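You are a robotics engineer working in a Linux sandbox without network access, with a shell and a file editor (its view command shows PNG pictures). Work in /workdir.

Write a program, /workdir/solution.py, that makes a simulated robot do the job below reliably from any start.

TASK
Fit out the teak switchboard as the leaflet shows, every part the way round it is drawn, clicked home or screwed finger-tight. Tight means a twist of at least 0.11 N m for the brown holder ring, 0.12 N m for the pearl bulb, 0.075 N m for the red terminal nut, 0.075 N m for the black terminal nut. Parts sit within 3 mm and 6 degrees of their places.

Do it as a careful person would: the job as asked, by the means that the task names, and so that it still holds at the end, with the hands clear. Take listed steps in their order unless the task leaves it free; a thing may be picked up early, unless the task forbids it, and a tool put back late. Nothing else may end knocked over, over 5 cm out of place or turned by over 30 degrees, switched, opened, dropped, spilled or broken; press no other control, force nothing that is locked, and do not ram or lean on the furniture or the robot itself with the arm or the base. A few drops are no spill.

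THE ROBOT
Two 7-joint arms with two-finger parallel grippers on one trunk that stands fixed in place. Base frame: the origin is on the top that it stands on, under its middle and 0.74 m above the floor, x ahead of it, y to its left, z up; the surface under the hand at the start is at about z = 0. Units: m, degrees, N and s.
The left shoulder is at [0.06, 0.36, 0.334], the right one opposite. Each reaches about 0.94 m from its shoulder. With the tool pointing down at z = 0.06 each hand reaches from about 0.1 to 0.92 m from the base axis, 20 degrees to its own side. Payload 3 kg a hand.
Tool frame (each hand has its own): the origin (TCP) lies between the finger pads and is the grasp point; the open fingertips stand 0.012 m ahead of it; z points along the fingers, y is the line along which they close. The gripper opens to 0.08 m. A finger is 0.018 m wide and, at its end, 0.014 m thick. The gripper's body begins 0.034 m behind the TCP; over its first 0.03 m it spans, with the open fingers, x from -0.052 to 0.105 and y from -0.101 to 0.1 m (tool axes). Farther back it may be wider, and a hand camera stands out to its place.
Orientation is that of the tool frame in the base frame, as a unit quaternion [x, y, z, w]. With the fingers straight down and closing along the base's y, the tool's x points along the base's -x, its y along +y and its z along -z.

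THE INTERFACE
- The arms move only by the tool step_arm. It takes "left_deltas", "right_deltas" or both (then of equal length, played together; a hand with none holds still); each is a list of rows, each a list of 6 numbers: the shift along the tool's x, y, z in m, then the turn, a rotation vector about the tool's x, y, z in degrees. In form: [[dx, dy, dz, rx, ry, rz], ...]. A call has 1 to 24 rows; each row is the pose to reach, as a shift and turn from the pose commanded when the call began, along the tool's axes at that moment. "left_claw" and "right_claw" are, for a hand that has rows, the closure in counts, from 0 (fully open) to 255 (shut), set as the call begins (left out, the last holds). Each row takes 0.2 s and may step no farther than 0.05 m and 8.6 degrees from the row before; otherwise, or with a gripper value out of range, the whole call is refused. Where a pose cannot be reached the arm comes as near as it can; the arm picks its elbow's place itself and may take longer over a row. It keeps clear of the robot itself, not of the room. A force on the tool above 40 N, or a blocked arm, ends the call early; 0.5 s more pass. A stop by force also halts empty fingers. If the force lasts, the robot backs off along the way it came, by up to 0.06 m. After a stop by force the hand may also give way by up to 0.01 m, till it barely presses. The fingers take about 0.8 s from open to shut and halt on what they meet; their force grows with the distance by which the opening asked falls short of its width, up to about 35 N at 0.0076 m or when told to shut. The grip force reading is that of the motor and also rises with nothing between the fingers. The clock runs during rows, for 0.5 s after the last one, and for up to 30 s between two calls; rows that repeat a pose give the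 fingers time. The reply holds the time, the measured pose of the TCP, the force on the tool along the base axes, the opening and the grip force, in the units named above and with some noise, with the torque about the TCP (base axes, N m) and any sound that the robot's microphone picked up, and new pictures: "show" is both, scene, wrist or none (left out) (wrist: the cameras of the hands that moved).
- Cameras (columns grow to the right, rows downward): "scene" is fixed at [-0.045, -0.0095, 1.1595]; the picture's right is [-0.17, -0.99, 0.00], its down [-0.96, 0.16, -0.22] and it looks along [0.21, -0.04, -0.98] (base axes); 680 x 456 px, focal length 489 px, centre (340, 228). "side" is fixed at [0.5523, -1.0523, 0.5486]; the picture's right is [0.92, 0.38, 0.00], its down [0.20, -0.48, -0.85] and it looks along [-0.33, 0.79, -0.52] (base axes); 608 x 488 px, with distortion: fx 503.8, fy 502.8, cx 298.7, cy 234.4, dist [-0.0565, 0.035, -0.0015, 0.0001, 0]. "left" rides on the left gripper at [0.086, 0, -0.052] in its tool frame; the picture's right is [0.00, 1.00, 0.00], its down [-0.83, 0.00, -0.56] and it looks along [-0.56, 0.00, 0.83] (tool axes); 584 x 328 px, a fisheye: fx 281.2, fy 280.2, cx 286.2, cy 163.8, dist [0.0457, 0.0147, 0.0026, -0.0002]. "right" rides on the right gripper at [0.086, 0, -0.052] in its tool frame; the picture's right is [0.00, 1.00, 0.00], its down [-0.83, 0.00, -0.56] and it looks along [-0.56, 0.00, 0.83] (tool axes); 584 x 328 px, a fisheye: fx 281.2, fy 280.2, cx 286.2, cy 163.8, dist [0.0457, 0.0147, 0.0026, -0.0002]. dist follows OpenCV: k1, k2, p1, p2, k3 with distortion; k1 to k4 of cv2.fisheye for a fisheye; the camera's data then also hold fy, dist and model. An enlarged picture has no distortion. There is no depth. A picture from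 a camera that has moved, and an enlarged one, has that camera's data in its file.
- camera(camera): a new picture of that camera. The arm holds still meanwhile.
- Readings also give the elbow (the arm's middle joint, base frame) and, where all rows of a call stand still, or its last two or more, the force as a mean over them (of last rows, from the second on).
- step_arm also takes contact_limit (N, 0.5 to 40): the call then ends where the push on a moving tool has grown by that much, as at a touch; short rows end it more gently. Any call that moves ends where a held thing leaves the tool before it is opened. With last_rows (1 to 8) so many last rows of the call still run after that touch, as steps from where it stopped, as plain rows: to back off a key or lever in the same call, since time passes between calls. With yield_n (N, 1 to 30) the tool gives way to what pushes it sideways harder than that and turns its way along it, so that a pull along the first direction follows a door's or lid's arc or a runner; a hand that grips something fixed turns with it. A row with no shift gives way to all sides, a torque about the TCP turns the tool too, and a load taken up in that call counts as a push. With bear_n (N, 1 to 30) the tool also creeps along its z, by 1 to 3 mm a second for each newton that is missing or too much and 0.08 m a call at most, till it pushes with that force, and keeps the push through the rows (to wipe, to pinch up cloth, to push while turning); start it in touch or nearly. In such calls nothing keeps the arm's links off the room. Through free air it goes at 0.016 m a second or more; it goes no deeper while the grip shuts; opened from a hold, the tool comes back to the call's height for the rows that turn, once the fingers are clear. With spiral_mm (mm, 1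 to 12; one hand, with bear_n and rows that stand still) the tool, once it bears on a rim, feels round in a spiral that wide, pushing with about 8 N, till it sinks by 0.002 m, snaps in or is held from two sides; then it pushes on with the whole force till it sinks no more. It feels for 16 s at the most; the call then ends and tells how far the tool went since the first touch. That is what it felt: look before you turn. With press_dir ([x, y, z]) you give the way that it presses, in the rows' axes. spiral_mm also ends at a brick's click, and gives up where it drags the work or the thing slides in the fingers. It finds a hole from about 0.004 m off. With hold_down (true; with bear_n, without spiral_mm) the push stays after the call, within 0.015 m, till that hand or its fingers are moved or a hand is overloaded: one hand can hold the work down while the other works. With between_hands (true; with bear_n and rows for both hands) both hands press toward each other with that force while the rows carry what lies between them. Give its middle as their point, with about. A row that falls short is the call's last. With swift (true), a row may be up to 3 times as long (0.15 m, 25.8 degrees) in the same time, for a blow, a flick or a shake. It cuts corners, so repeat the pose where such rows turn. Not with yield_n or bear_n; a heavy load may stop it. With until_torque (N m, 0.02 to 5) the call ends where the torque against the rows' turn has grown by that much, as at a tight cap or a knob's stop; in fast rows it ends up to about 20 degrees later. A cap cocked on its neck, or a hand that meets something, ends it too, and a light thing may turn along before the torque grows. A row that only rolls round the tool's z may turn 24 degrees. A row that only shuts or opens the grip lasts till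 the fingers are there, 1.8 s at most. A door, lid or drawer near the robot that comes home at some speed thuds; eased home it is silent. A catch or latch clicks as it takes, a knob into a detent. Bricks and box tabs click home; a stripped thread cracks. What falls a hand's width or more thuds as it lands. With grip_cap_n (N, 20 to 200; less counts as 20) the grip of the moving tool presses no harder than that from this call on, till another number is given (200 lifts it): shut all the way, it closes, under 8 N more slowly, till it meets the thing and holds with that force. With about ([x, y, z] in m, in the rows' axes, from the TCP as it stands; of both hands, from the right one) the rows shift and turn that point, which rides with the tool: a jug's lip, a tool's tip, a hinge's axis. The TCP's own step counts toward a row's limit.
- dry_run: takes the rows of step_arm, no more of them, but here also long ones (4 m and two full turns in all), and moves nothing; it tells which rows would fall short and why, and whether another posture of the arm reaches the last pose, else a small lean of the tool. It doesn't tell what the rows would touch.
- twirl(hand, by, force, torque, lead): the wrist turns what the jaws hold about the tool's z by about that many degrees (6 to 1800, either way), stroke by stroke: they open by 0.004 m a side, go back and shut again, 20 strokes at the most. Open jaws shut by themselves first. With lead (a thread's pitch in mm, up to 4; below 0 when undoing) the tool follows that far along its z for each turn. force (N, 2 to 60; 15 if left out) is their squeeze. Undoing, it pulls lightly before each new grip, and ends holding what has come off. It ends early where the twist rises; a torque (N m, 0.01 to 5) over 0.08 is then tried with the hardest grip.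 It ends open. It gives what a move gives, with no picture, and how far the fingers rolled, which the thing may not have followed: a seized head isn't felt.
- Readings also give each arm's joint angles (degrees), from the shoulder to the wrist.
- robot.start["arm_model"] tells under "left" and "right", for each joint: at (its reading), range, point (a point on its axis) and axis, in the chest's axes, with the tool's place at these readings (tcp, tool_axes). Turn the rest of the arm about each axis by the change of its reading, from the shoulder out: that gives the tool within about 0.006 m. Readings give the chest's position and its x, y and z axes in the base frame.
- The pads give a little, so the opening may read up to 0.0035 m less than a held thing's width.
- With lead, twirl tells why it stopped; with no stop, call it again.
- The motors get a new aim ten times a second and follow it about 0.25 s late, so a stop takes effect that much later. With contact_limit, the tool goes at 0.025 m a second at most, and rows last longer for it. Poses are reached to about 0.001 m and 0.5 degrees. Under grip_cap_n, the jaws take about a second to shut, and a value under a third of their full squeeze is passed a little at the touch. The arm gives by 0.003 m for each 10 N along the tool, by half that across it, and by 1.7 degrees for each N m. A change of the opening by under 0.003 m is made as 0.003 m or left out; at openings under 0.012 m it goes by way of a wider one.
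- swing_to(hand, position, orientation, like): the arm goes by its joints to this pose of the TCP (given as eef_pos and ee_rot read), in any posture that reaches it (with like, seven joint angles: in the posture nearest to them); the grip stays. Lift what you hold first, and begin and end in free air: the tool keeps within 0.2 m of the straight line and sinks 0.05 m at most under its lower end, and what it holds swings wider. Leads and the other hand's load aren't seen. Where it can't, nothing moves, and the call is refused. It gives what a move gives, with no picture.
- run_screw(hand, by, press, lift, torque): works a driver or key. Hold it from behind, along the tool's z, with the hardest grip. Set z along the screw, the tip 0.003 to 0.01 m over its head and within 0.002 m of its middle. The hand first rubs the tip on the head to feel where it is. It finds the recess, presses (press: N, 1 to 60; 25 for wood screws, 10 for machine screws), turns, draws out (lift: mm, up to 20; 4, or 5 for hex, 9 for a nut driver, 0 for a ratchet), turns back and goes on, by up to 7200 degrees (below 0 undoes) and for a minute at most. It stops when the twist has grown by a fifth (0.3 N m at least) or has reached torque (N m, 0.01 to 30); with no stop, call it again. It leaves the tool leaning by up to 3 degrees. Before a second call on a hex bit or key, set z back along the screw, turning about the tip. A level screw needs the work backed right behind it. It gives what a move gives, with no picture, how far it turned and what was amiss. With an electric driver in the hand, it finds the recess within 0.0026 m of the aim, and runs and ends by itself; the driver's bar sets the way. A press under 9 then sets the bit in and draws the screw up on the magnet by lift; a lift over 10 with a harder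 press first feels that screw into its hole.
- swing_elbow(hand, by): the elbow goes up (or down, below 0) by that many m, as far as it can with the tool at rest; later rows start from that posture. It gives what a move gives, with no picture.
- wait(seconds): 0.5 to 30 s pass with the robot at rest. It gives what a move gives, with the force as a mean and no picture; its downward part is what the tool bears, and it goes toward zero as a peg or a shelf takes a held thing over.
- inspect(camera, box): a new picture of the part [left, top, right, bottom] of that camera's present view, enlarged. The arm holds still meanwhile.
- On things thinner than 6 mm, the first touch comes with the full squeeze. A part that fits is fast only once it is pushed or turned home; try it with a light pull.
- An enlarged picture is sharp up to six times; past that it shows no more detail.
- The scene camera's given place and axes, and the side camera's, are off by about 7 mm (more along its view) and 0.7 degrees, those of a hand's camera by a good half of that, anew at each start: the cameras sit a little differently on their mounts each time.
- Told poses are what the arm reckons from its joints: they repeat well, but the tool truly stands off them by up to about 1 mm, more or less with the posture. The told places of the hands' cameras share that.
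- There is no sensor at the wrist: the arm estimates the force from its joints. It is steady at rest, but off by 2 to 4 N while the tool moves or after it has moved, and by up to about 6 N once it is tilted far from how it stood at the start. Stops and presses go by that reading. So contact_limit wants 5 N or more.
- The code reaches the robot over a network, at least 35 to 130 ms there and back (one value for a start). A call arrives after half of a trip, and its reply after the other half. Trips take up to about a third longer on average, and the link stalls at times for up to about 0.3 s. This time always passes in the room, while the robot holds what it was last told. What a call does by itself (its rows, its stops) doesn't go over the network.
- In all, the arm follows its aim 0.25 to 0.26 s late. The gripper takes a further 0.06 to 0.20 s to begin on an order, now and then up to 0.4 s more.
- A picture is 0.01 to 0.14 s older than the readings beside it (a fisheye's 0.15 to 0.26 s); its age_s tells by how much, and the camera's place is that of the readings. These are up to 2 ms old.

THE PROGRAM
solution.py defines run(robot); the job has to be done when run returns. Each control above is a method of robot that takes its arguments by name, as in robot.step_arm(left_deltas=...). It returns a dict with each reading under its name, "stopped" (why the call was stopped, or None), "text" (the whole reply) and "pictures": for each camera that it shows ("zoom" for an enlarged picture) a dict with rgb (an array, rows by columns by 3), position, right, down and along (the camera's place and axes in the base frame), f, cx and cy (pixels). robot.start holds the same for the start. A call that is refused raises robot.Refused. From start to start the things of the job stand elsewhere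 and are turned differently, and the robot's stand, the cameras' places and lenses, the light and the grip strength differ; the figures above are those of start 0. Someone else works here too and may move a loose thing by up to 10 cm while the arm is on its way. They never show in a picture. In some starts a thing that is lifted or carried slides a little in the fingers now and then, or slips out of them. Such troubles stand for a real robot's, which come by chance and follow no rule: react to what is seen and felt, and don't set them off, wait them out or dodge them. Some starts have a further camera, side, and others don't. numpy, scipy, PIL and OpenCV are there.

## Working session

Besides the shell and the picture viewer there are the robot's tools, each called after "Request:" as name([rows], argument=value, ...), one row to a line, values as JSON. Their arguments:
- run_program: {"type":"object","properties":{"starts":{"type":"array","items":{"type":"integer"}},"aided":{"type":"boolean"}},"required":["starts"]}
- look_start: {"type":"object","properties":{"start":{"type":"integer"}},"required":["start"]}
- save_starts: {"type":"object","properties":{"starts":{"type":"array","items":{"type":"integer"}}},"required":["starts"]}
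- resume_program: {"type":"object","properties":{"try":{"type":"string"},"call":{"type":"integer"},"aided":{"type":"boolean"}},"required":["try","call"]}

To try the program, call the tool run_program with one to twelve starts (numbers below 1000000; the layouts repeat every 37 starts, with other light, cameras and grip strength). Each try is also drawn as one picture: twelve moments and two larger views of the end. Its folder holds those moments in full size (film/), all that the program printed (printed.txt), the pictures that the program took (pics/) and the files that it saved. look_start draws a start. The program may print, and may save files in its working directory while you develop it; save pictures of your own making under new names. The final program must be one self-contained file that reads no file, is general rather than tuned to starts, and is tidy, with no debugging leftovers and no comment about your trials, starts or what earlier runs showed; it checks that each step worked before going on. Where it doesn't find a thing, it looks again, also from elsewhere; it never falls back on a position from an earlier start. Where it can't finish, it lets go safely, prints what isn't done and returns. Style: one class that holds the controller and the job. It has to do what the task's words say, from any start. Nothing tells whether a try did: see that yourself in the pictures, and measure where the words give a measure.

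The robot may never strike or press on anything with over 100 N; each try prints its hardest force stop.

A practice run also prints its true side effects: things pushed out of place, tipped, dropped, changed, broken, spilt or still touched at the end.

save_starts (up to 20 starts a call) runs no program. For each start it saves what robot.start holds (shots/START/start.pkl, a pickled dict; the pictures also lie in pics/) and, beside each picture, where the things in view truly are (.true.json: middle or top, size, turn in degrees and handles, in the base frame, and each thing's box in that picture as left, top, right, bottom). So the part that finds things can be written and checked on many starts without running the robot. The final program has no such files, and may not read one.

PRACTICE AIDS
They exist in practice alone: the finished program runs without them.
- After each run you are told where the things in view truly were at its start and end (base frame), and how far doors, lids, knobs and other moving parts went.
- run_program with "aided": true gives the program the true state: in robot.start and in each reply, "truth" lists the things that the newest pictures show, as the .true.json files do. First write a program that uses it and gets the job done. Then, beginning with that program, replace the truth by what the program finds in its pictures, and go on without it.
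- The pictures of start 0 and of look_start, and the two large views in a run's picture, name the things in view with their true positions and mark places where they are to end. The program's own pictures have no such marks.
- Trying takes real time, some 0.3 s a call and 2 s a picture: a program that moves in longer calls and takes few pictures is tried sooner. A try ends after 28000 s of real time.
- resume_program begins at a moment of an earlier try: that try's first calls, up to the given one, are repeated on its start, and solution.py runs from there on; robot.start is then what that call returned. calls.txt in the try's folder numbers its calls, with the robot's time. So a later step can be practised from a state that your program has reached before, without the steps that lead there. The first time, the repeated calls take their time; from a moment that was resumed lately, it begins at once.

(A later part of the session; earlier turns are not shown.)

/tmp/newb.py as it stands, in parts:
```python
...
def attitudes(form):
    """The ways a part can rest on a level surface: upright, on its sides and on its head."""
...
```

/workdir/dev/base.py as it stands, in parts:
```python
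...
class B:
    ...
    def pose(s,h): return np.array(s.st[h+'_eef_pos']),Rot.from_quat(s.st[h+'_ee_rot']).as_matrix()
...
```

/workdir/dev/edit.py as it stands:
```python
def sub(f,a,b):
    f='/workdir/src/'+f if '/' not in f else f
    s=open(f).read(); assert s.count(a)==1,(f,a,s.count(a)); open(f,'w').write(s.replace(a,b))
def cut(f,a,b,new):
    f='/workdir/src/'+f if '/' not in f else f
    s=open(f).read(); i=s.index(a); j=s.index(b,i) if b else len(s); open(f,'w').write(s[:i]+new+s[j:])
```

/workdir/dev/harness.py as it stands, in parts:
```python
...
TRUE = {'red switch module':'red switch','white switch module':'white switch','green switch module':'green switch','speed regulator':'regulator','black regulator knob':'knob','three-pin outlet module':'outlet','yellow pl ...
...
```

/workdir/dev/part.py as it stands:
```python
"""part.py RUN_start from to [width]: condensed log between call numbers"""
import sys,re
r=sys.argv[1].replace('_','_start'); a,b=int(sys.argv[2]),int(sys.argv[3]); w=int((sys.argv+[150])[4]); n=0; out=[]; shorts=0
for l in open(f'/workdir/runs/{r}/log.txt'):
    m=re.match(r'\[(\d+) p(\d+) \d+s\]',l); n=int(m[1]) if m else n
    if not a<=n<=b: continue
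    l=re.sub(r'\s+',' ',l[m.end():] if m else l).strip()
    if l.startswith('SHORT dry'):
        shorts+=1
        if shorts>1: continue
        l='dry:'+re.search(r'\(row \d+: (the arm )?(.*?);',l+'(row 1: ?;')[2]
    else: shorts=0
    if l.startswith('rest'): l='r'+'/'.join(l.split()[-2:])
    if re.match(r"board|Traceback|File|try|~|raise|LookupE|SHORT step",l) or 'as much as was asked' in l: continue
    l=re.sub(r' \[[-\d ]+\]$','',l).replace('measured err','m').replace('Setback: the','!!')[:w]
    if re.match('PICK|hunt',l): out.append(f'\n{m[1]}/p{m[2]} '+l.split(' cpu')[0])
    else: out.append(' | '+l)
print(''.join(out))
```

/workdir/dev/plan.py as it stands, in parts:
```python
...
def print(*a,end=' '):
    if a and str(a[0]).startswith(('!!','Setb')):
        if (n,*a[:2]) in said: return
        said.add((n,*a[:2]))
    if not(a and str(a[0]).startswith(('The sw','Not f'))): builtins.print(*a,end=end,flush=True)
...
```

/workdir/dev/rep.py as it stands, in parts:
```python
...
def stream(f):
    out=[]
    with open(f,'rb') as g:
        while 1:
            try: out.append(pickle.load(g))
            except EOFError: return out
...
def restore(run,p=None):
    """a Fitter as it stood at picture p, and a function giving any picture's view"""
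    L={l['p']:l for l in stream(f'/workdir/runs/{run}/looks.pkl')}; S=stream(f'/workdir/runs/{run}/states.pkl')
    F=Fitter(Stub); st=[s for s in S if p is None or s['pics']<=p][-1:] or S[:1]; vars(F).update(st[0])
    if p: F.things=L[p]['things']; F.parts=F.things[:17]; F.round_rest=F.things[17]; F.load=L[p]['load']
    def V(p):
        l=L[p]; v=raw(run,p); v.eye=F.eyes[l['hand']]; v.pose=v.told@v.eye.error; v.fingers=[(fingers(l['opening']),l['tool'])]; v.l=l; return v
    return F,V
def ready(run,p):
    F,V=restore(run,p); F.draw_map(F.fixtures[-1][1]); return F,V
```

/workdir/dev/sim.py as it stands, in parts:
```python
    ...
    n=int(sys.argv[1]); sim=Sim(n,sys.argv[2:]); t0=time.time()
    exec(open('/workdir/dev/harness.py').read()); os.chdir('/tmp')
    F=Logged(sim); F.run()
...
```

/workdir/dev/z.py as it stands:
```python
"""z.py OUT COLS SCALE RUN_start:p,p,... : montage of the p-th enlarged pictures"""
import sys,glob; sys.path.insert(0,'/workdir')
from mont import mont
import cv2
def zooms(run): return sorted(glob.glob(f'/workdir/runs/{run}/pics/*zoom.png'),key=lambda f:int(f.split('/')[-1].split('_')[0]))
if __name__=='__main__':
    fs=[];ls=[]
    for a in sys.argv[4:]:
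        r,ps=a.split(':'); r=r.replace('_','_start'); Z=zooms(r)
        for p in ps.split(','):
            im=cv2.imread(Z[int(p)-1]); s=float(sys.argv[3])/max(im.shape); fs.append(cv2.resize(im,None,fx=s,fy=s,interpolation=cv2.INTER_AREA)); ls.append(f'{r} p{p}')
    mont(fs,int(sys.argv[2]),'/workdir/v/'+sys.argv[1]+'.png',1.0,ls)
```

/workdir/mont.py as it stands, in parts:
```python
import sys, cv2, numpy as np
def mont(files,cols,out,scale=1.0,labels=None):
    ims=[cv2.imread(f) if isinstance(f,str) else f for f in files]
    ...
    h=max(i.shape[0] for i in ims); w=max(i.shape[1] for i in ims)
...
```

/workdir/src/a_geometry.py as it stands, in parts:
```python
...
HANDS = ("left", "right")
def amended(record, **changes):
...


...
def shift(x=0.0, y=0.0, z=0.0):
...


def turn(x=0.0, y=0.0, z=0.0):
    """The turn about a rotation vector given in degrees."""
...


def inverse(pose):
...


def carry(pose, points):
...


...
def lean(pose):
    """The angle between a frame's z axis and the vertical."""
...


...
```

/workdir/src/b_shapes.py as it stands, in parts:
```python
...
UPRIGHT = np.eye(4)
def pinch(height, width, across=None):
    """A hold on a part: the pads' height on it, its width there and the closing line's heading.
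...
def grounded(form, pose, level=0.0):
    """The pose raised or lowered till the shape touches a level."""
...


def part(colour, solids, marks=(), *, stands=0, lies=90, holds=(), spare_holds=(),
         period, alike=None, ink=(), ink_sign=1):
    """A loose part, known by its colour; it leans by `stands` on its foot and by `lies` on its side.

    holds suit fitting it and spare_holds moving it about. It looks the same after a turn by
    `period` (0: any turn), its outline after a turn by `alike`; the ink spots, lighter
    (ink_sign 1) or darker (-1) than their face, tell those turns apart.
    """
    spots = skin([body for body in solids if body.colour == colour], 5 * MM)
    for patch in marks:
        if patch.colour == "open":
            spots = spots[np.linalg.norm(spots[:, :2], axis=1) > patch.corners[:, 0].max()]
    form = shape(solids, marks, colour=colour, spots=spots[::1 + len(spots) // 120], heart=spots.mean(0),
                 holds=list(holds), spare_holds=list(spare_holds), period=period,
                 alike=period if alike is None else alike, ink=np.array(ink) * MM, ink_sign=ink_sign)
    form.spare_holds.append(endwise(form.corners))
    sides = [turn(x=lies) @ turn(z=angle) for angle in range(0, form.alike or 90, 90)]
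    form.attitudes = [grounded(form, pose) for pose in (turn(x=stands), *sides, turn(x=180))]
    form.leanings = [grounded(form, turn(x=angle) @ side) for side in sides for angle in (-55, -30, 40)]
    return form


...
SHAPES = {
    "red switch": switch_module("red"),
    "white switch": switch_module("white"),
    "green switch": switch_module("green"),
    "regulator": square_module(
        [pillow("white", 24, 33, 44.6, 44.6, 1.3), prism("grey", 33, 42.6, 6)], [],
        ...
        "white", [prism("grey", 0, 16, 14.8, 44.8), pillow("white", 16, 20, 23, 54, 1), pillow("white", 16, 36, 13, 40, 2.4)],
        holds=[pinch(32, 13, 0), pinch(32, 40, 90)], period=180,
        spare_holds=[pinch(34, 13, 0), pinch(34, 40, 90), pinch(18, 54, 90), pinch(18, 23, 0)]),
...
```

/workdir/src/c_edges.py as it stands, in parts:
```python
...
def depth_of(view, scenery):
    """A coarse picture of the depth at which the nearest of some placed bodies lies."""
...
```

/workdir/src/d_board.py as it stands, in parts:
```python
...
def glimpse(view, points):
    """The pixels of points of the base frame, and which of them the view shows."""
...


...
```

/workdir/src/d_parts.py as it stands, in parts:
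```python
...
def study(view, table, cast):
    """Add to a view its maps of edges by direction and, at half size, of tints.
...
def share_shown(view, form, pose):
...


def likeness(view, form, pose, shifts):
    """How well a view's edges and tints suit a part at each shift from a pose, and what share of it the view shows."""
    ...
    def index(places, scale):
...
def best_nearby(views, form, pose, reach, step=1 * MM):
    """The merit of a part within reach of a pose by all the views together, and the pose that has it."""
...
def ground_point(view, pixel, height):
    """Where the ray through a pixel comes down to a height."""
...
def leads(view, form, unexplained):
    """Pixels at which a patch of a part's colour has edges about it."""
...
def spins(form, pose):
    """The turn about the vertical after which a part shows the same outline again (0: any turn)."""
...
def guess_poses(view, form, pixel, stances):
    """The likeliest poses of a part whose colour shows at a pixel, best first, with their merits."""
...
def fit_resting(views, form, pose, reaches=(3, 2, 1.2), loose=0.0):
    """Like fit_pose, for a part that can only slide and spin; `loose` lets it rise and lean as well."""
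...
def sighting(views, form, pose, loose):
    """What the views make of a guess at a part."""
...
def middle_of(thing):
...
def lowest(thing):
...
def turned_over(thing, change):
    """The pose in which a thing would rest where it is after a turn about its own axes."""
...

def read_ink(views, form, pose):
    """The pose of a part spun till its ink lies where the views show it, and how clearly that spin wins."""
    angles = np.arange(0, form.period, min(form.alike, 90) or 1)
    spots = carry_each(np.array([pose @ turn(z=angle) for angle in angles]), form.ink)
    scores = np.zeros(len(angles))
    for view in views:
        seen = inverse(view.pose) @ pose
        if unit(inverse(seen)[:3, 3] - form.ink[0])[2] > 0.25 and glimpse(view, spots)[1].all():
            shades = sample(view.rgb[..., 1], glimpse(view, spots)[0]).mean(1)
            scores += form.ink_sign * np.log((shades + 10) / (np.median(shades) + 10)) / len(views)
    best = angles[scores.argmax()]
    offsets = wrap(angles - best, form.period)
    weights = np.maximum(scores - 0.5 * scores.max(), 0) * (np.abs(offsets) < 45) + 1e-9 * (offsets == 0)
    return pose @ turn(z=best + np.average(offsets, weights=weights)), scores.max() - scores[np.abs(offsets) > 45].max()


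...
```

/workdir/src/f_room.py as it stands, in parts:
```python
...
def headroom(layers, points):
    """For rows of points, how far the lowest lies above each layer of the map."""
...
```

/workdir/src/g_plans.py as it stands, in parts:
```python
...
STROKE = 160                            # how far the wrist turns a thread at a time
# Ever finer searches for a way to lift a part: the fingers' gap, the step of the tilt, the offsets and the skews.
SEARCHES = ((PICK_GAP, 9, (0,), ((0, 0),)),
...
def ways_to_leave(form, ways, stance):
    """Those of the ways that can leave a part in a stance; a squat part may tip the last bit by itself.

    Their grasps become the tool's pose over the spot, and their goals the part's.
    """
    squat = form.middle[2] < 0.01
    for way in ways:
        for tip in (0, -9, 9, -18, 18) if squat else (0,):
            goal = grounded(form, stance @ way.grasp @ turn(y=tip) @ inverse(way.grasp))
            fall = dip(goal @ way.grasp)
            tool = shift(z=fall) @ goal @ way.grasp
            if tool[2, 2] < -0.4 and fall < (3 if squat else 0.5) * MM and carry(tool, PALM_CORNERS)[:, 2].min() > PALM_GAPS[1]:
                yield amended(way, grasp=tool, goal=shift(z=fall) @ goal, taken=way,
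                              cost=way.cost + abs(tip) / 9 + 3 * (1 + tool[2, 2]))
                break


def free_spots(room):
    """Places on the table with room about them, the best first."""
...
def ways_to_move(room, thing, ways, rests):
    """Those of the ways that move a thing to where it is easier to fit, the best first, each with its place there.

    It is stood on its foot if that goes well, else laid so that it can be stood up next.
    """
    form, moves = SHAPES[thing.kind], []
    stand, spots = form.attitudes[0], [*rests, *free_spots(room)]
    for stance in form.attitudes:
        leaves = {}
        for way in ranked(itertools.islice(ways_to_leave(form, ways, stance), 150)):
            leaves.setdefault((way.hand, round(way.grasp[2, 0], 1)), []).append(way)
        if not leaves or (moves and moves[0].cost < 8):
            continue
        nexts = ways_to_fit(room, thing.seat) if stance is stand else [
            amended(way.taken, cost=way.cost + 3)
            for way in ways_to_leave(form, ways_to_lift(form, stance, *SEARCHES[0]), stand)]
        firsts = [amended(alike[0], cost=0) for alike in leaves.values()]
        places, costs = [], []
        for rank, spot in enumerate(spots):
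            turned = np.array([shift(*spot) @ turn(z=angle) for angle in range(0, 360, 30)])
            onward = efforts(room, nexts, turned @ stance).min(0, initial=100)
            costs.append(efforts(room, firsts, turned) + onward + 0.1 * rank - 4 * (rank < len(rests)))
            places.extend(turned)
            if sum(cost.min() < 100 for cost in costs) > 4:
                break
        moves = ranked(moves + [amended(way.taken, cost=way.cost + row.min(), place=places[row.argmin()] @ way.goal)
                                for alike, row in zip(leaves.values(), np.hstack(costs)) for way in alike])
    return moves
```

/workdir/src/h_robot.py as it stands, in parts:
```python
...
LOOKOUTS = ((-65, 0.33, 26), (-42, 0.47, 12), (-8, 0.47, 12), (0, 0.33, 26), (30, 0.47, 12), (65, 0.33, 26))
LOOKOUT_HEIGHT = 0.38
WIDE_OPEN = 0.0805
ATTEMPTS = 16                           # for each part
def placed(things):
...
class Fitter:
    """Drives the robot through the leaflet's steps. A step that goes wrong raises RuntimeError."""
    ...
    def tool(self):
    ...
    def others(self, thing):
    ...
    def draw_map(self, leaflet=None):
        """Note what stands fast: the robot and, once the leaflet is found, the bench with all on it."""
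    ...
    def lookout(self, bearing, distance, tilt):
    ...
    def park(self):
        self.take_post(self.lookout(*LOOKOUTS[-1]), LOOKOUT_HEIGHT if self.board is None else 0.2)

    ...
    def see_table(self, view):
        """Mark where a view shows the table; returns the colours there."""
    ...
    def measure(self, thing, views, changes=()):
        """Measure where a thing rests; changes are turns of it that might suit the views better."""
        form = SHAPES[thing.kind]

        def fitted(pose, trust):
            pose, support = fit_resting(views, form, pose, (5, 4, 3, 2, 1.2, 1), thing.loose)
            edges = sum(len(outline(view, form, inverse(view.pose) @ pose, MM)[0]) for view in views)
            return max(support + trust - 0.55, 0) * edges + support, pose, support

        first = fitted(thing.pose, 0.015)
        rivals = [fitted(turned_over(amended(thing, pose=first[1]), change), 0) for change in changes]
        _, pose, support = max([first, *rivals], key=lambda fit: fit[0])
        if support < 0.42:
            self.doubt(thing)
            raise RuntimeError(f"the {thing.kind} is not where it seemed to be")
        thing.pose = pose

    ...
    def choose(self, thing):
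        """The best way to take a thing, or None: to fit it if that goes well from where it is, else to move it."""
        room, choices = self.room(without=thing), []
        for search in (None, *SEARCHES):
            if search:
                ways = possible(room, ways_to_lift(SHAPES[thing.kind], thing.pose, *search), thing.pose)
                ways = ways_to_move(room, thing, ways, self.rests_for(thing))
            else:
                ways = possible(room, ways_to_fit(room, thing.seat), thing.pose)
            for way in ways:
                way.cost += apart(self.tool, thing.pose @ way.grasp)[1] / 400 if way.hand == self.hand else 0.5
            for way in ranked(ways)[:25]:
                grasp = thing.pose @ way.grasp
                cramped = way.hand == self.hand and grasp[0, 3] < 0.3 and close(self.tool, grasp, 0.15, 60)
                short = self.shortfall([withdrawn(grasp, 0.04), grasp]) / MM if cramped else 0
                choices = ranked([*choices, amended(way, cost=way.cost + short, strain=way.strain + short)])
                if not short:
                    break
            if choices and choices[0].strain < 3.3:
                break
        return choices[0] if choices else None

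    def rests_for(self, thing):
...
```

View /workdir/v/scenes.png

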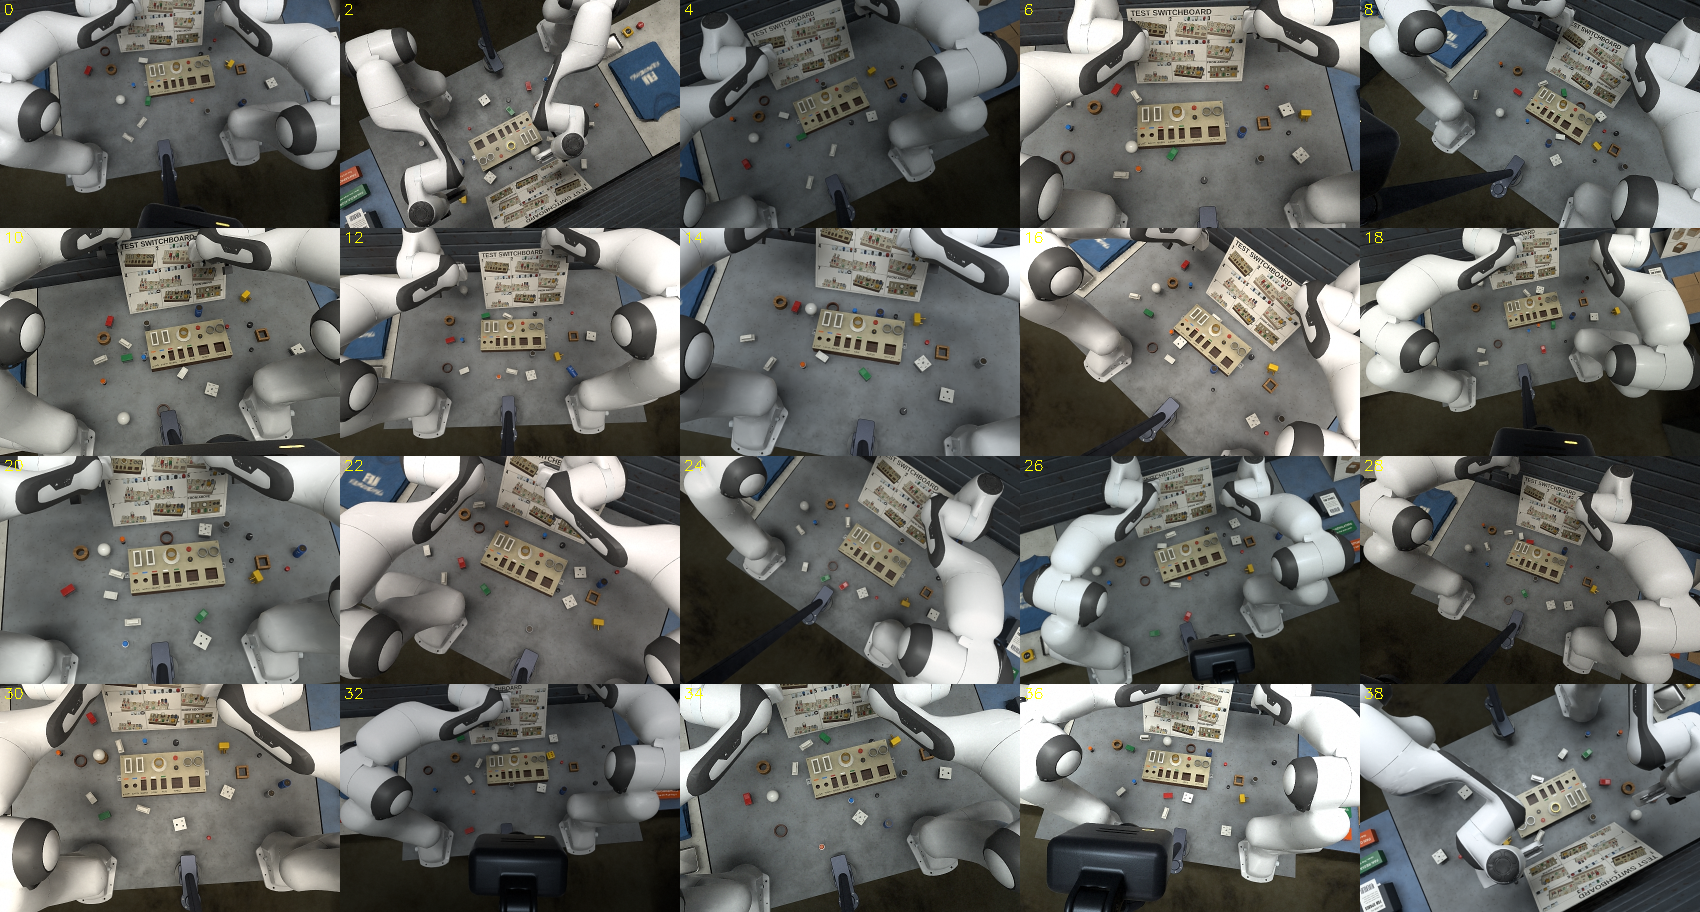

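View /workdir/v/sides.png

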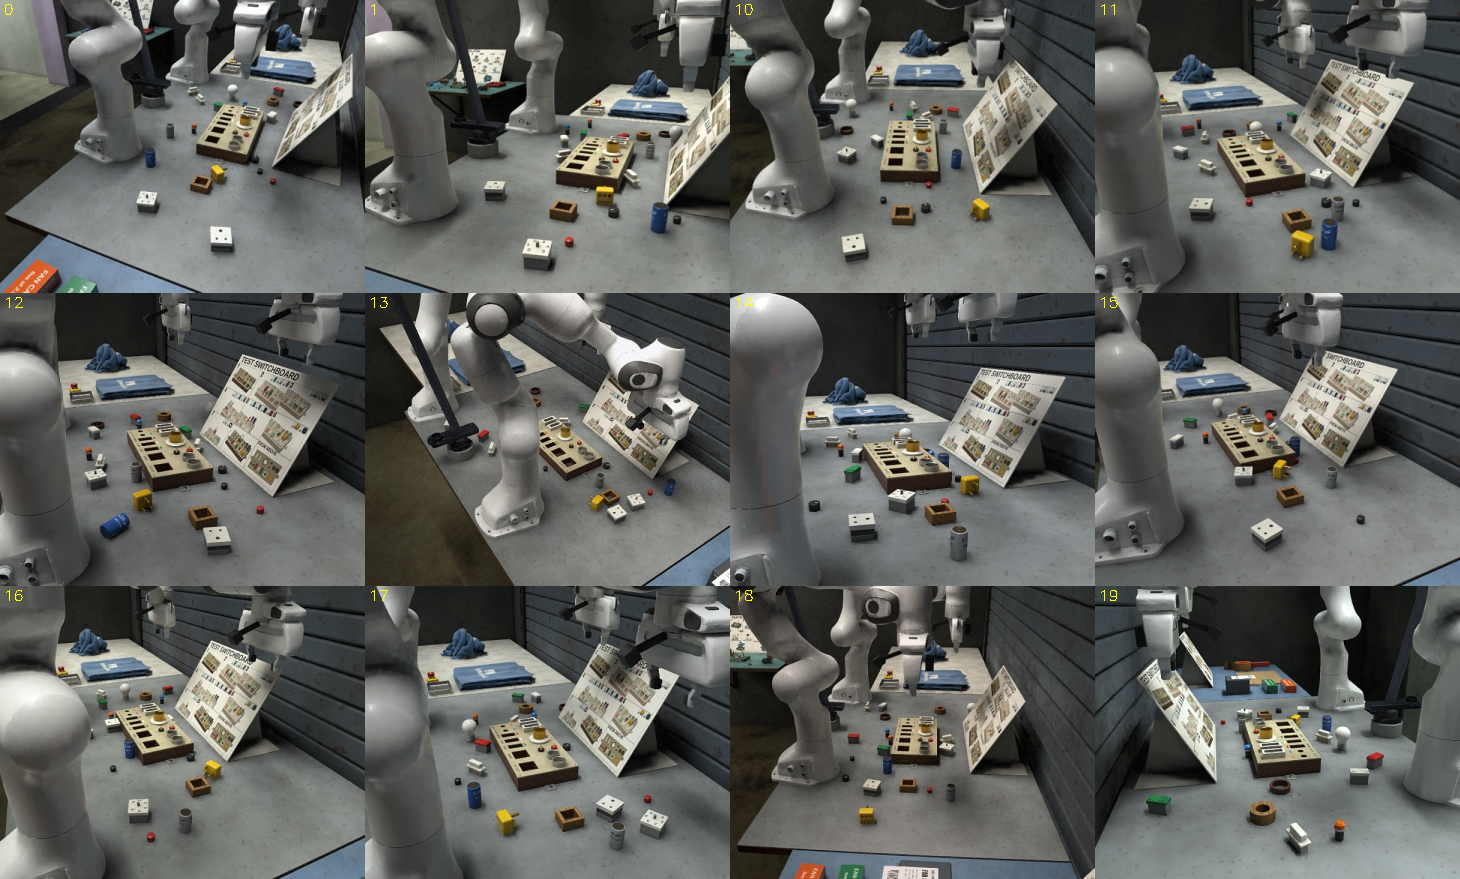

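```bash
cd /workdir; python - <<'E'
exec(open('dev/edit.py').read())
# park
sub('h_robot.py','LOOKOUT_HEIGHT = 0.38\n','PARKED = (120, 0.42, 12)                # turned this far, a shoulder leaves the other hand most room\nLOOKOUT_HEIGHT = 0.38\n')
sub('h_robot.py','self.lookout(*LOOKOUTS[-1])','self.lookout(*PARKED)')
# attitudes
sub('b_shapes.py','stands=0, lies=90,','stands=0, lies=(90,),')
sub('b_shapes.py','and by `lies` on its side.','and by one of `lies` on its side.')
sub('b_shapes.py','''    sides = [turn(x=lies) @ turn(z=angle) for angle in range(0, form.alike or 90, 90)]
    form.attitudes = [grounded(form, pose) for pose in (turn(x=stands), *sides, turn(x=180))]
    form.leanings = [grounded(form, turn(x=angle) @ side) for side in sides for angle in (-55, -30, 40)]
''','''    sides = [turn(z=angle) for angle in range(0, form.alike or 90, 90)]
    lying = [turn(x=angle) @ side for angle in lies for side in sides]
    form.attitudes = [grounded(form, pose) for pose in (turn(x=stands), *lying, turn(x=180))]
    form.leanings = [grounded(form, turn(x=angle) @ side) for side in sides for angle in (32, 57, 127)]
''')
s=open('src/b_shapes.py').read()
import re
s=re.sub(r'lies=(\d+),',r'lies=[\1],',s); open('src/b_shapes.py','w').write(s)
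sub('b_shapes.py','        holds=[pinch(32, 13, 0), pinch(32, 40, 90)], period=180,','        lies=[74, 90, 108], holds=[pinch(32, 13, 0), pinch(32, 40, 90)], period=180,')
# leave
sub('g_plans.py','''    for way in ways:
        for tip in (0, -9, 9, -18, 18) if squat else (0,):
            goal = grounded(form, stance @ way.grasp @ turn(y=tip) @ inverse(way.grasp))
''','''    rolled = np.array([stance @ turn(z=angle) for angle in range(0, 360, form.alike or 15)])
    for way in ways:
        steepest = min(rolled @ way.grasp, key=lambda tool: round(tool[2, 2], 3))
        for tip in (0, -9, 9, -18, 18) if squat else (0,):
            goal = grounded(form, steepest @ turn(y=tip) @ inverse(way.grasp))
''')
sub('g_plans.py','''    stand, spots = form.attitudes[0], [*rests, *free_spots(room)]
    for stance in form.attitudes:
''','''    stand, spots = form.attitudes[0], free_spots(room)
    for stance in form.attitudes:
        rests = rests if stance is stand else []
''')
sub('g_plans.py','for rank, spot in enumerate(spots):','for rank, spot in enumerate(rests + spots):')
sub('g_plans.py','.min(0, initial=100)','.min(0, initial=DEAD_END)')
sub('g_plans.py','cost.min() < 100 for','cost.min() < DEAD_END for')
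sub('g_plans.py','# Ever finer searches','DEAD_END = 100                          # the cost of a move that brings a part no nearer to its seat\n# Ever finer searches')
sub('h_robot.py','if choices and choices[0].strain < 3.3:','if choices and choices[0].strain < 3.3 and choices[0].cost < DEAD_END / 2:')
E
cat > dev/flip.py <<'E'
"""planning only: can each kind be got from each attitude to its seat?"""
exec(open('/workdir/dev/rep.py').read())
import time
rng=np.random.default_rng(int(sys.argv[2])); run='019_start'+sys.argv[1]
S=stream(f'/workdir/runs/{run}/states.pkl'); done=set()
for i in map(int,sys.argv[3:] or (0,3,5,7,9,11,12,13,14,15,16)):
    st=[s for s in S if sum(p.fitted for p in s['parts'][i:])==0][-1]
    F=Fitter(Stub); vars(F).update(st); F.draw_map(F.fixtures[-1][1]); F.shortfall=lambda p:0; F.snags={h:[] for h in HANDS}; F.load=None
    t=F.parts[i]; form=SHAPES[t.kind]; print(f'\n{t.kind}:',end='')
    for a in form.attitudes[1:]:
        room=F.room(without=t)
        while 1:
            t.pose=shift(rng.uniform(.15,.55),rng.uniform(-.45,.45))@turn(z=rng.uniform(0,360))@a
            if headroom(room.layers,carry(t.pose,form.corners))[1]>-1e-4: break
        t.loose=0; print(f'  [{t.pose[0,3]:.2f},{t.pose[1,3]:.2f}] {lean(t.pose):.0f}',end=''); t0=time.process_time()
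        for k in range(5):
            w=F.choose(t)
            if w is None: print(' NONE',end=''); break
            if w.goal is not None: break
            p=t.pose; t.pose=None; m=ways_to_move(F.room(),t,[amended(w,cost=0)],F.rests_for(t))
            if not m: print(' NOWHERE',end=''); break
            t.pose=grounded(form,m[0].place); t.pose=turned_over(t,UPRIGHT); print(f'>{lean(t.pose):.0f}({w.cost:.0f})',end='')
        else: print(' LOOP',end='')
        print(f' {time.process_time()-t0:.0f}s',end='',flush=True)
E
nproc; export OMP_NUM_THREADS=1; (timeout 550 python dev/flip.py 17 1 0 3 5 7 9 > /tmp/f1.txt 2>&1 &  timeout 550 python dev/flip.py 17 1 11 12 13 14 15 16 > /tmp/f2.txt 2>&1; wait); cat /tmp/f1.txt /tmp/f2.txt
```

```text
2

red switch:  [0.35,0.41] 85>85(8)>85(7)>0(6) 3s  [0.16,0.23] 85>85(9)>0(7) 2s  [0.28,0.26] 180>180(102)>85(16)>0(6) 16s
regulator:  [0.23,-0.21] 85>85(8)>0(3) 1s  [0.17,0.03] 180>85(13)>0(3) 13s
fuse carrier:  [0.17,0.13] 74>74(5)>0(3) 2s  [0.39,-0.22] 74>74(9)>0(3) 11s  [0.21,0.29] 90>74(8)>0(5) 3s  [0.46,-0.28] 90>74(7)>0(4) 1s  [0.23,-0.38] 108>90(11)>0(5) 9s  [0.26,-0.44] 108>90(11)>0(6) 4s  [0.44,0.30] 180>90(14)>0(5) 11s
orange pilot light:  [0.24,0.13] 84>84(7)>0(7) 2s  [0.54,-0.31] 180>180(101)>180(101)>180(101)>180(101)>180(101) LOOP 109s
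red nut:  [0.51,-0.07] 90>90(11)>0(5) 2s  [0.16,0.16] 180>90(13)>0(5) 4s
grey capacitor:  [0.35,0.41] 90>90(7)>0(5) 2s  [0.53,-0.17] 180>0(11) 18s
blue capacitor:  [0.16,0.23] 90>90(7)>0(4) 2s  [0.28,0.26] 180>90(9)>0(4) 5s
tester:  [0.23,-0.21] 90>90(6)>13(3) 1s  [0.26,-0.01] 90>90(8)>13(6) 2s  [0.53,0.20] 90>90(102)>90(14)>13(7) 19s  [0.26,-0.31] 90>90(9)>13(6) 2s  [0.17,0.03] 180>90(14)>13(6) 16s
knob:  [0.39,-0.22] 90>90(8)>0(5) 2s  [0.21,0.29] 180>180(11)>90(11)>0(5) 9s
holder ring:  [0.46,-0.28] 90>90(7)>0(4) 4s  [0.23,-0.38] 180>180(11)>90(10)>0(4) 11s
bulb:  [0.26,-0.44] 78>78(8)>0(3) 2s  [0.44,0.30] 180>180(108)>180(105)>180(105)>180(105)>180(105) LOOP 16s
```

```bash
cd /workdir; python - <<'E'
exec(open('dev/edit.py').read())
sub('g_plans.py','a squat part may tip the last bit by itself.','in a squat one it may tip the last bit by itself.')
sub('g_plans.py','squat = form.middle[2] < 0.01','squat = carry(stance, form.middle)[2] < 0.012')
E
cat > /tmp/t1.py <<'E'
exec(open('/workdir/dev/rep.py').read())
F,V=ready('019_start24',96)
ims=[];ls=[]
for p in list(range(81,100)):
    v=V(p); px,ok=glimpse(v,np.array([.26,-.385,.02]))
    if ok:
        s=v.f/np.linalg.norm(v.pose[:3,3]-[.26,-.385,.02])*.11
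        M=np.float32([[150/s,0,150-px[0]*150/s],[0,150/s,150-px[1]*150/s]])
        ims.append(cv2.warpAffine(v.rgb[...,::-1],M,(300,300))); ls.append(str(p))
mont(ims,5,'/workdir/v/o24.png',1.0,ls)
E
OMP_NUM_THREADS=1 python /tmp/t1.py; python dev/part.py 019_24 330 420 160
```

```text
332/p73 hunt 0s round rest:NONE | r0/1.0 | m [-1.6 -0.2 -0.5] yaw -0 tilt 0 | ink 0 2.07 | r0/1.0 | m [-1.6 -0.2 -0.5] yaw -0 tilt 0 | r0/1.0 | m [-1.4 -0.1 -0.5] yaw -0 tilt 0 | took right 44.5 lean 36
343/p76 hunt 0s round rest:NONE | held [-1.2 -0.5 -0.3] 0.2 0.98 | load err [-0. -0.3 -0.4] yaw -0 tilt 0 | let go [529.9 279. 0. ] off [-0.2 0.6 -0.8]
348/p77 PICK outlet left fit 1.3 | r0/0.99 | m [-0.1 0.2 -0.5] yaw -0 tilt 0 | ink 0 1.16 | r0/0.99 | m [-0.1 0.2 -0.5] yaw -0 tilt 0 | r0/0.88 | m [-0.2 0.3 -0.5] yaw -0 tilt 0 | took left 44.2 lean 0 | step_arm the held thing left the tool ['heard: thud'] [ 291. -199.7 142.2] 0.3 | !! outlet slipped out of the fingers.
418/p96 hunt 27s outlet:0.54@[ 315 -403 28]/153 tester:0.76@[ 215 -332 20]/90 | TRULY [([0.241, -0.379, 0.022], 85)]
418/p96 PICK outlet right move 103.4 | !! face of the outlet is not to be seen.
```

View /workdir/v/o24.png

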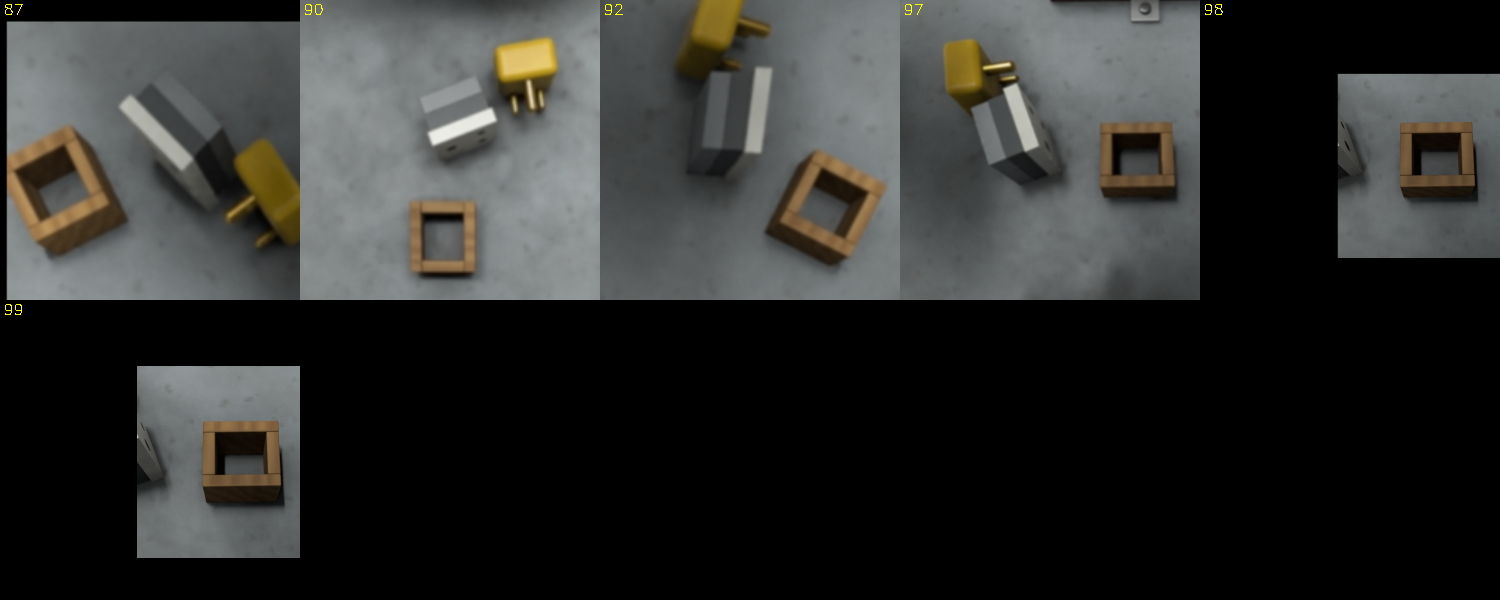

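```bash
cd /workdir; cat > /tmp/t2.py <<'E'
exec(open('/workdir/dev/rep.py').read())
F,V=ready('019_start24',96)
views=[V(p) for p in range(81,97)]
for t in F.things:
    if t.kind in('outlet','tester','square rest','regulator'): print(t.kind,t.lost,None if t.pose is None else middle_of(t)*1000)
for v in views: F.see_table(v); study(v,v.table,v.eye.grey)
form=SHAPES['outlet']; c=np.array([.241,-.379,.022])
for p,v in zip(range(81,97),views):
    if not glimpse(v,c)[1]: continue
    v.unexplained=cv2.resize(np.float32(v.table),tuple(v.size//2))
    for px in leads(v,form,v.unexplained):
        g=ground_point(v,px,.03)
        if np.linalg.norm(g-c)<.05:
            G=guess_poses(v,form,px,form.attitudes[1:]); print(p,g*1000,[(round(m,2),round(lean(P)),(carry(P,form.middle)*1000).round()) for m,P in G[:2]], [round(sighting(views,form,P,0).merit,2) for m,P in G[:2]])
best=max((best_nearby([v for v in views if glimpse(v,c)[1]],form,shift(*c[:2]-carry(turn(z=a)@form.attitudes[1],form.middle)[:2])@turn(z=a)@form.attitudes[1],.006) for a in range(0,360,5)),key=lambda b:b[0])
print(best[0],carry(best[1],form.heart)*1000,[(likeness(v,form,best[1],np.zeros((1,3)))) for v in views if glimpse(v,c)[1]])
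E
OMP_NUM_THREADS=1 python /tmp/t2.py
```

```text
regulator False [ 289.8  -132.74   39.1 ]
outlet True None
tester False [ 226.5  -330.65   20.  ]
square rest False [ 318.46 -391.18   12.  ]
87 [ 249.8  -380.19   30.  ] [(np.float64(0.51), 85, array([ 266., -375.,   22.])), (np.float64(0.49), 85, array([ 261., -373.,   22.]))] [np.float64(0.25), np.float64(0.3)]
90 [ 245.64 -376.85   30.  ] [(np.float64(0.48), 85, array([ 230., -383.,   22.])), (np.float64(0.39), 85, array([ 231., -386.,   22.]))] [np.float64(0.3), np.float64(0.25)]
92 [ 251.28 -365.49   30.  ] [(np.float64(0.55), 85, array([ 240., -380.,   22.])), (np.float64(0.36), 85, array([ 242., -381.,   22.]))] [np.float64(0.37), np.float64(0.32)]
0.3534481213886198 [ 249.23 -375.91   22.71] [(array([[0.63],
       [0.66]]), np.float64(1.0)), (array([[0.51],
       [0.45]]), np.float64(1.0)), (array([[0.37],
       [0.8 ]]), np.float64(1.0)), (array([[0.66],
       [0.  ]]), np.float64(0.2627118644067797))]
```

```bash
cd /workdir; python - <<'E'
exec(open('dev/edit.py').read())
sub('d_parts.py','''def read_ink(views''','''def poses_at(thing):
    """Poses in all the attitudes that a thing might rest in where it is."""
    form = SHAPES[thing.kind]
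    heart = carry(thing.pose, form.heart)
    poses = [turn(z=angle) @ attitude for attitude in form.attitudes for angle in range(0, spins(form, attitude) or 1, 20)]
    return [shift(*(heart - carry(pose, form.heart))[:2], lowest(thing)) @ pose for pose in poses]


def read_ink(views''')
sub('h_robot.py','''        first = fitted(thing.pose, 0.015)
        rivals = [fitted(turned_over(amended(thing, pose=first[1]), change), 0) for change in changes]
        _, pose, support = max([first, *rivals], key=lambda fit: fit[0])
''','''        fits = [fitted(thing.pose, 0.015)]
        fits += [fitted(turned_over(amended(thing, pose=fits[0][1]), change), 0) for change in changes]
        if changes and max(fit[2] for fit in fits) < 0.75:
            fits += [fitted(pose, -0.05) for pose in poses_at(thing)]
        _, pose, support = max(fits, key=lambda fit: fit[0])
''')
E
cat > dev/t_exam.py <<'E'
"""replay first close looks at tumbled parts"""
exec(open('/workdir/dev/rep.py').read()); import time
src=open('/workdir/dev/harness.py').read(); exec(src[src.index('TRUE ='):src.index('def mm')])
for run in sys.argv[1:]:
    run=run.replace('_','_start'); F,V=restore(run,30); kind=None; todo=[]
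    for l in open(f'/workdir/runs/{run}/log.txt'):
        m=re.match(r'\[\d+ p(\d+) \d+s\] PICK (.*) (left|right) ',l)
        if m: todo.append((int(m[1])+2,m[2]))
    for p,kind in sorted(set(todo)):
        try: v=V(p)
        except KeyError: continue
        F.things=v.l['things']; F.load=None
        c=[t for t in F.things if t.kind==kind and t.pose is not None and not t.fitted and t.tumbled and glimpse(v,middle_of(t))[1]]
        if not c or v.l['load'] or v.f<700: continue
        t=c[0]; form=SHAPES[kind]; T=[u for u in v.l['truth'] if TRUE.get(u['name'],u['name'])==kind]
        v.depth=depth_of(v,F.fixtures+v.fingers+placed(F.others(t)))
        if share_shown(v,form,t.pose)<.5: continue
        ch=[turn(y=f)@turn(z=s) for f in(0,180) for s in range(0,form.alike or 90,90)][1:]
        s0=max(fit_resting([v],form,P,(5,4,3,2,1.2,1),t.loose)[1] for P in [t.pose]+[turned_over(t,c) for c in ch])
        if s0>.75: continue
        l0=lean(t.pose); t0=time.process_time()
        try: F.measure(t,[v],ch); r=f'{lean(t.pose):.0f} s {fit_resting([v],form,t.pose,(1.2,1),t.loose)[1]:.2f}'
        except RuntimeError: r='LOST'
        u=min(T,key=lambda u:np.linalg.norm(u['centre']-middle_of(t))) if T else None
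        print(run[9:],p,kind,f'{l0:.0f} s {s0:.2f} ->',r,'| true',u and (u['tilt'],np.int32((middle_of(t)-u['centre'])*1e3).tolist()),f'{time.process_time()-t0:.0f}s',flush=True)
E
export OMP_NUM_THREADS=1; (python dev/t_exam.py 019_{10,11,14,16,17,19} > /tmp/f1.txt 2>&1 & python dev/t_exam.py 019_{21,22,23,24,25,26} > /tmp/f2.txt 2>&1; wait); cat /tmp/f1.txt /tmp/f2.txt
```

```text
11 94 fuse carrier 90 s 0.50 -> 74 s 0.80 | true (74, [0, 0, 0]) 2s
11 97 fuse carrier 90 s 0.49 -> 74 s 0.68 | true (74, [0, 0, 0]) 2s
11 102 fuse carrier 90 s 0.50 -> 74 s 0.74 | true (74, [0, 0, 0]) 2s
11 107 fuse carrier 0 s 0.47 -> 0 s 0.92 | true (0, [0, 0, 0]) 2s
14 217 grey capacitor 90 s 0.31 -> LOST | true (90, [-266, 331, 0]) 0s
16 82 fuse carrier 90 s 0.50 -> 74 s 0.63 | true (74, [-1, 0, 0]) 2s
16 87 fuse carrier 90 s 0.63 -> 90 s 0.64 | true (90, [0, -1, 0]) 2s
16 152 orange pilot light 29 s 0.28 -> 79 s 0.51 | true (84, [-8, 0, 0]) 0s
17 50 white switch 124 s 0.64 -> 135 s 0.65 | true (0, [0, 0, 9]) 1s
19 157 grey capacitor 90 s 0.17 -> LOST | true (0, [-390, 76, -53]) 0s
19 178 grey capacitor 90 s 0.69 -> 90 s 0.70 | true (0, [-79, -150, -53]) 0s
19 183 grey capacitor 90 s 0.43 -> 90 s 0.40 | true (0, [33, 624, -53]) 0s
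19 287 bulb 78 s 0.61 -> 78 s 0.61 | true (121, [4, -1, -10]) 0s
19 294 bulb 0 s 0.13 -> LOST | true (78, [-6, -1, 17]) 0s
19 312 bulb 78 s 0.72 -> 78 s 0.72 | true (78, [0, 0, 0]) 0s
21 41 red switch 85 s 0.71 -> 85 s 0.73 | true (85, [-1, 0, 0]) 1s
21 65 red switch 85 s 0.67 -> 85 s 0.66 | true (85, [0, 0, 0]) 1s
21 212 red nut 0 s 0.55 -> 90 s 1.00 | true (90, [0, -1, 1]) 0s
21 217 red nut 180 s 0.47 -> 90 s 1.00 | true (90, [0, -1, 1]) 0s
21 235 red nut 0 s 0.63 -> 90 s 0.98 | true (90, [0, -2, 0]) 0s
22 114 fuse carrier 90 s 0.56 -> 74 s 0.71 | true (74, [0, 0, 0]) 1s
22 133 fuse carrier 90 s 0.47 -> 74 s 0.74 | true (74, [0, 0, 0]) 2s
22 152 fuse carrier 90 s 0.52 -> 74 s 0.72 | true (74, [0, 0, 0]) 1s
22 157 fuse carrier 90 s 0.41 -> 74 s 0.91 | true (74, [-1, -1, 0]) 2s
22 176 fuse carrier 90 s 0.37 -> 74 s 0.91 | true (74, [-1, -1, 0]) 2s
22 194 fuse carrier 0 s 0.27 -> LOST | true (74, [0, 12, 6]) 2s
22 212 fuse carrier 90 s 0.46 -> 74 s 0.83 | true (74, [-1, -1, 0]) 2s
22 241 fuse carrier 90 s 0.48 -> 74 s 0.71 | true (74, [0, 0, 0]) 2s
22 267 fuse carrier 90 s 0.55 -> 74 s 0.90 | true (74, [0, 0, 0]) 2s
22 286 fuse carrier 90 s 0.45 -> 74 s 0.54 | true (74, [0, 1, 0]) 2s
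22 304 fuse carrier 90 s 0.65 -> 90 s 0.65 | true (74, [1, 0, 0]) 1s
22 343 tester 90 s 0.74 -> 90 s 0.60 | true (90, [0, 0, 0]) 1s
24 250 grey capacitor 90 s 0.74 -> 90 s 0.82 | true (90, [0, 0, 0]) 0s
24 341 bulb 78 s 0.74 -> 78 s 0.74 | true (78, [0, -1, 0]) 0s
25 130 red nut 90 s 0.65 -> 90 s 0.65 | true (90, [2, 0, 0]) 0s
25 180 grey capacitor 90 s 0.17 -> LOST | true (90, [-208, 168, 0]) 0s
```

```bash
cd /workdir; grep -n "grey capacitor" runs/019_start19/log.txt | head -1; python dev/part.py 019_19 600 900 100 | grep -A12 -m1 "grey cap" | cut -c1-330; python dev/z.py g19 5 300 019_19:157,178,183 019_14:217 019_25:180
```

```text
1:drops ['white switch', 'orange pilot light', 'grey capacitor', 'blue capacitor', 'bulb']
607/p136 PICK grey capacitor right fit 0.7 | r0/0.98 | m [ 0.3 0.3 -0. ] yaw 59 tilt 0 | ink 121 0.45 | r0/0.99 | m [ 0.3 0.3 -0. ] yaw 0 tilt 0 | r0/0.96 | m [ 0.1 0.2 -0. ] yaw 0 tilt 0 | took right 26.3 lean 0 | DROPPED grey capacitor [438.8 -57.5 136. ] | !! grey capacitor slipped out of the fingers.
676/p155 hunt 11s grey capacitor:0.64@[59 1 13]/90 | TRULY [([0.45, -0.075, 0.067], 0)]
676/p155 PICK grey capacitor left move 5.6 | r90/0.17 | r90/0.13 | !! grey capacitor is not where it seemed to be.
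738/p173 hunt 13s grey capacitor:0.59@[ 370 -227 13]/90 | TRULY [([0.45, -0.075, 0.067], 0)]
738/p173 PICK grey capacitor right move 7.7 | !! face of the grey capacitor is not to be seen.
749/p176 PICK grey capacitor left move 7.8 | r90/0.69 | r90/0.69 | m [ -79.3 -150.6 -53.5] yaw -20 tilt 0 | ink 0 0.0 | r90/0.46 | m [ -78.9 -149.6 -53.5] yaw -19 tilt 0 | took left 48.6 lean 0 | held [-7.5 0.2 7.6] 2.6 0.83 | load err [ 30.8 615.4 28.4] yaw -49 tilt 0 | let go [505.1 535.2 13.5] off [ 0.4 0.1 -0.2]
774/p181 PICK grey capacitor left move 5.1 | r90/0.38 | r90/0.43 | m [ 33.3 624. -53.5] yaw -48 tilt 0 | ink 0 0.0 | r90/0.39 | !! grey capacitor is not where it seemed to be.
838/p200 hunt 23s grey capacitor:0.64@[450 -75 67]/0 square rest:0.85@[477 540 12]/0 | TRULY [([0.45, -0.075, 0.067], 0)]
838/p200 PICK grey capacitor right fit 0.6 | r0/0.88 | r179/0.85 | m [ 0.5 -0. -0.6] yaw 71 tilt 0 | ink 110 0.53 | r0/0.89 | m [ 0.6 -0. -0.5] yaw 1 tilt 0 | r1/0.88 | m [ 1.2 -0.6 0.2] yaw 1 tilt 0 | r0/0.92 | m [ 1. -0. 0.2] yaw 1 tilt 0 | took right 26.3 lean 0 | held [ 0.2 -0.5 0.4] -1.6 0.86 | load err [ 0.3 0.2 -0.6] yaw 
860/p204 PICK blue capacitor left fit 0.9 | r0/1.0 | measured | ink 55 0.63 | r0/1.0 | measured | r0/0.95 | measured | took left 29.2 lean 0 | step_arm ['heard: thud'] [262.4 -70.5 171.8] 42.1 | DROPPED blue capacitor [262.4 -70.5 171.8] | !! blue capacitor slipped out of the fingers.
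```

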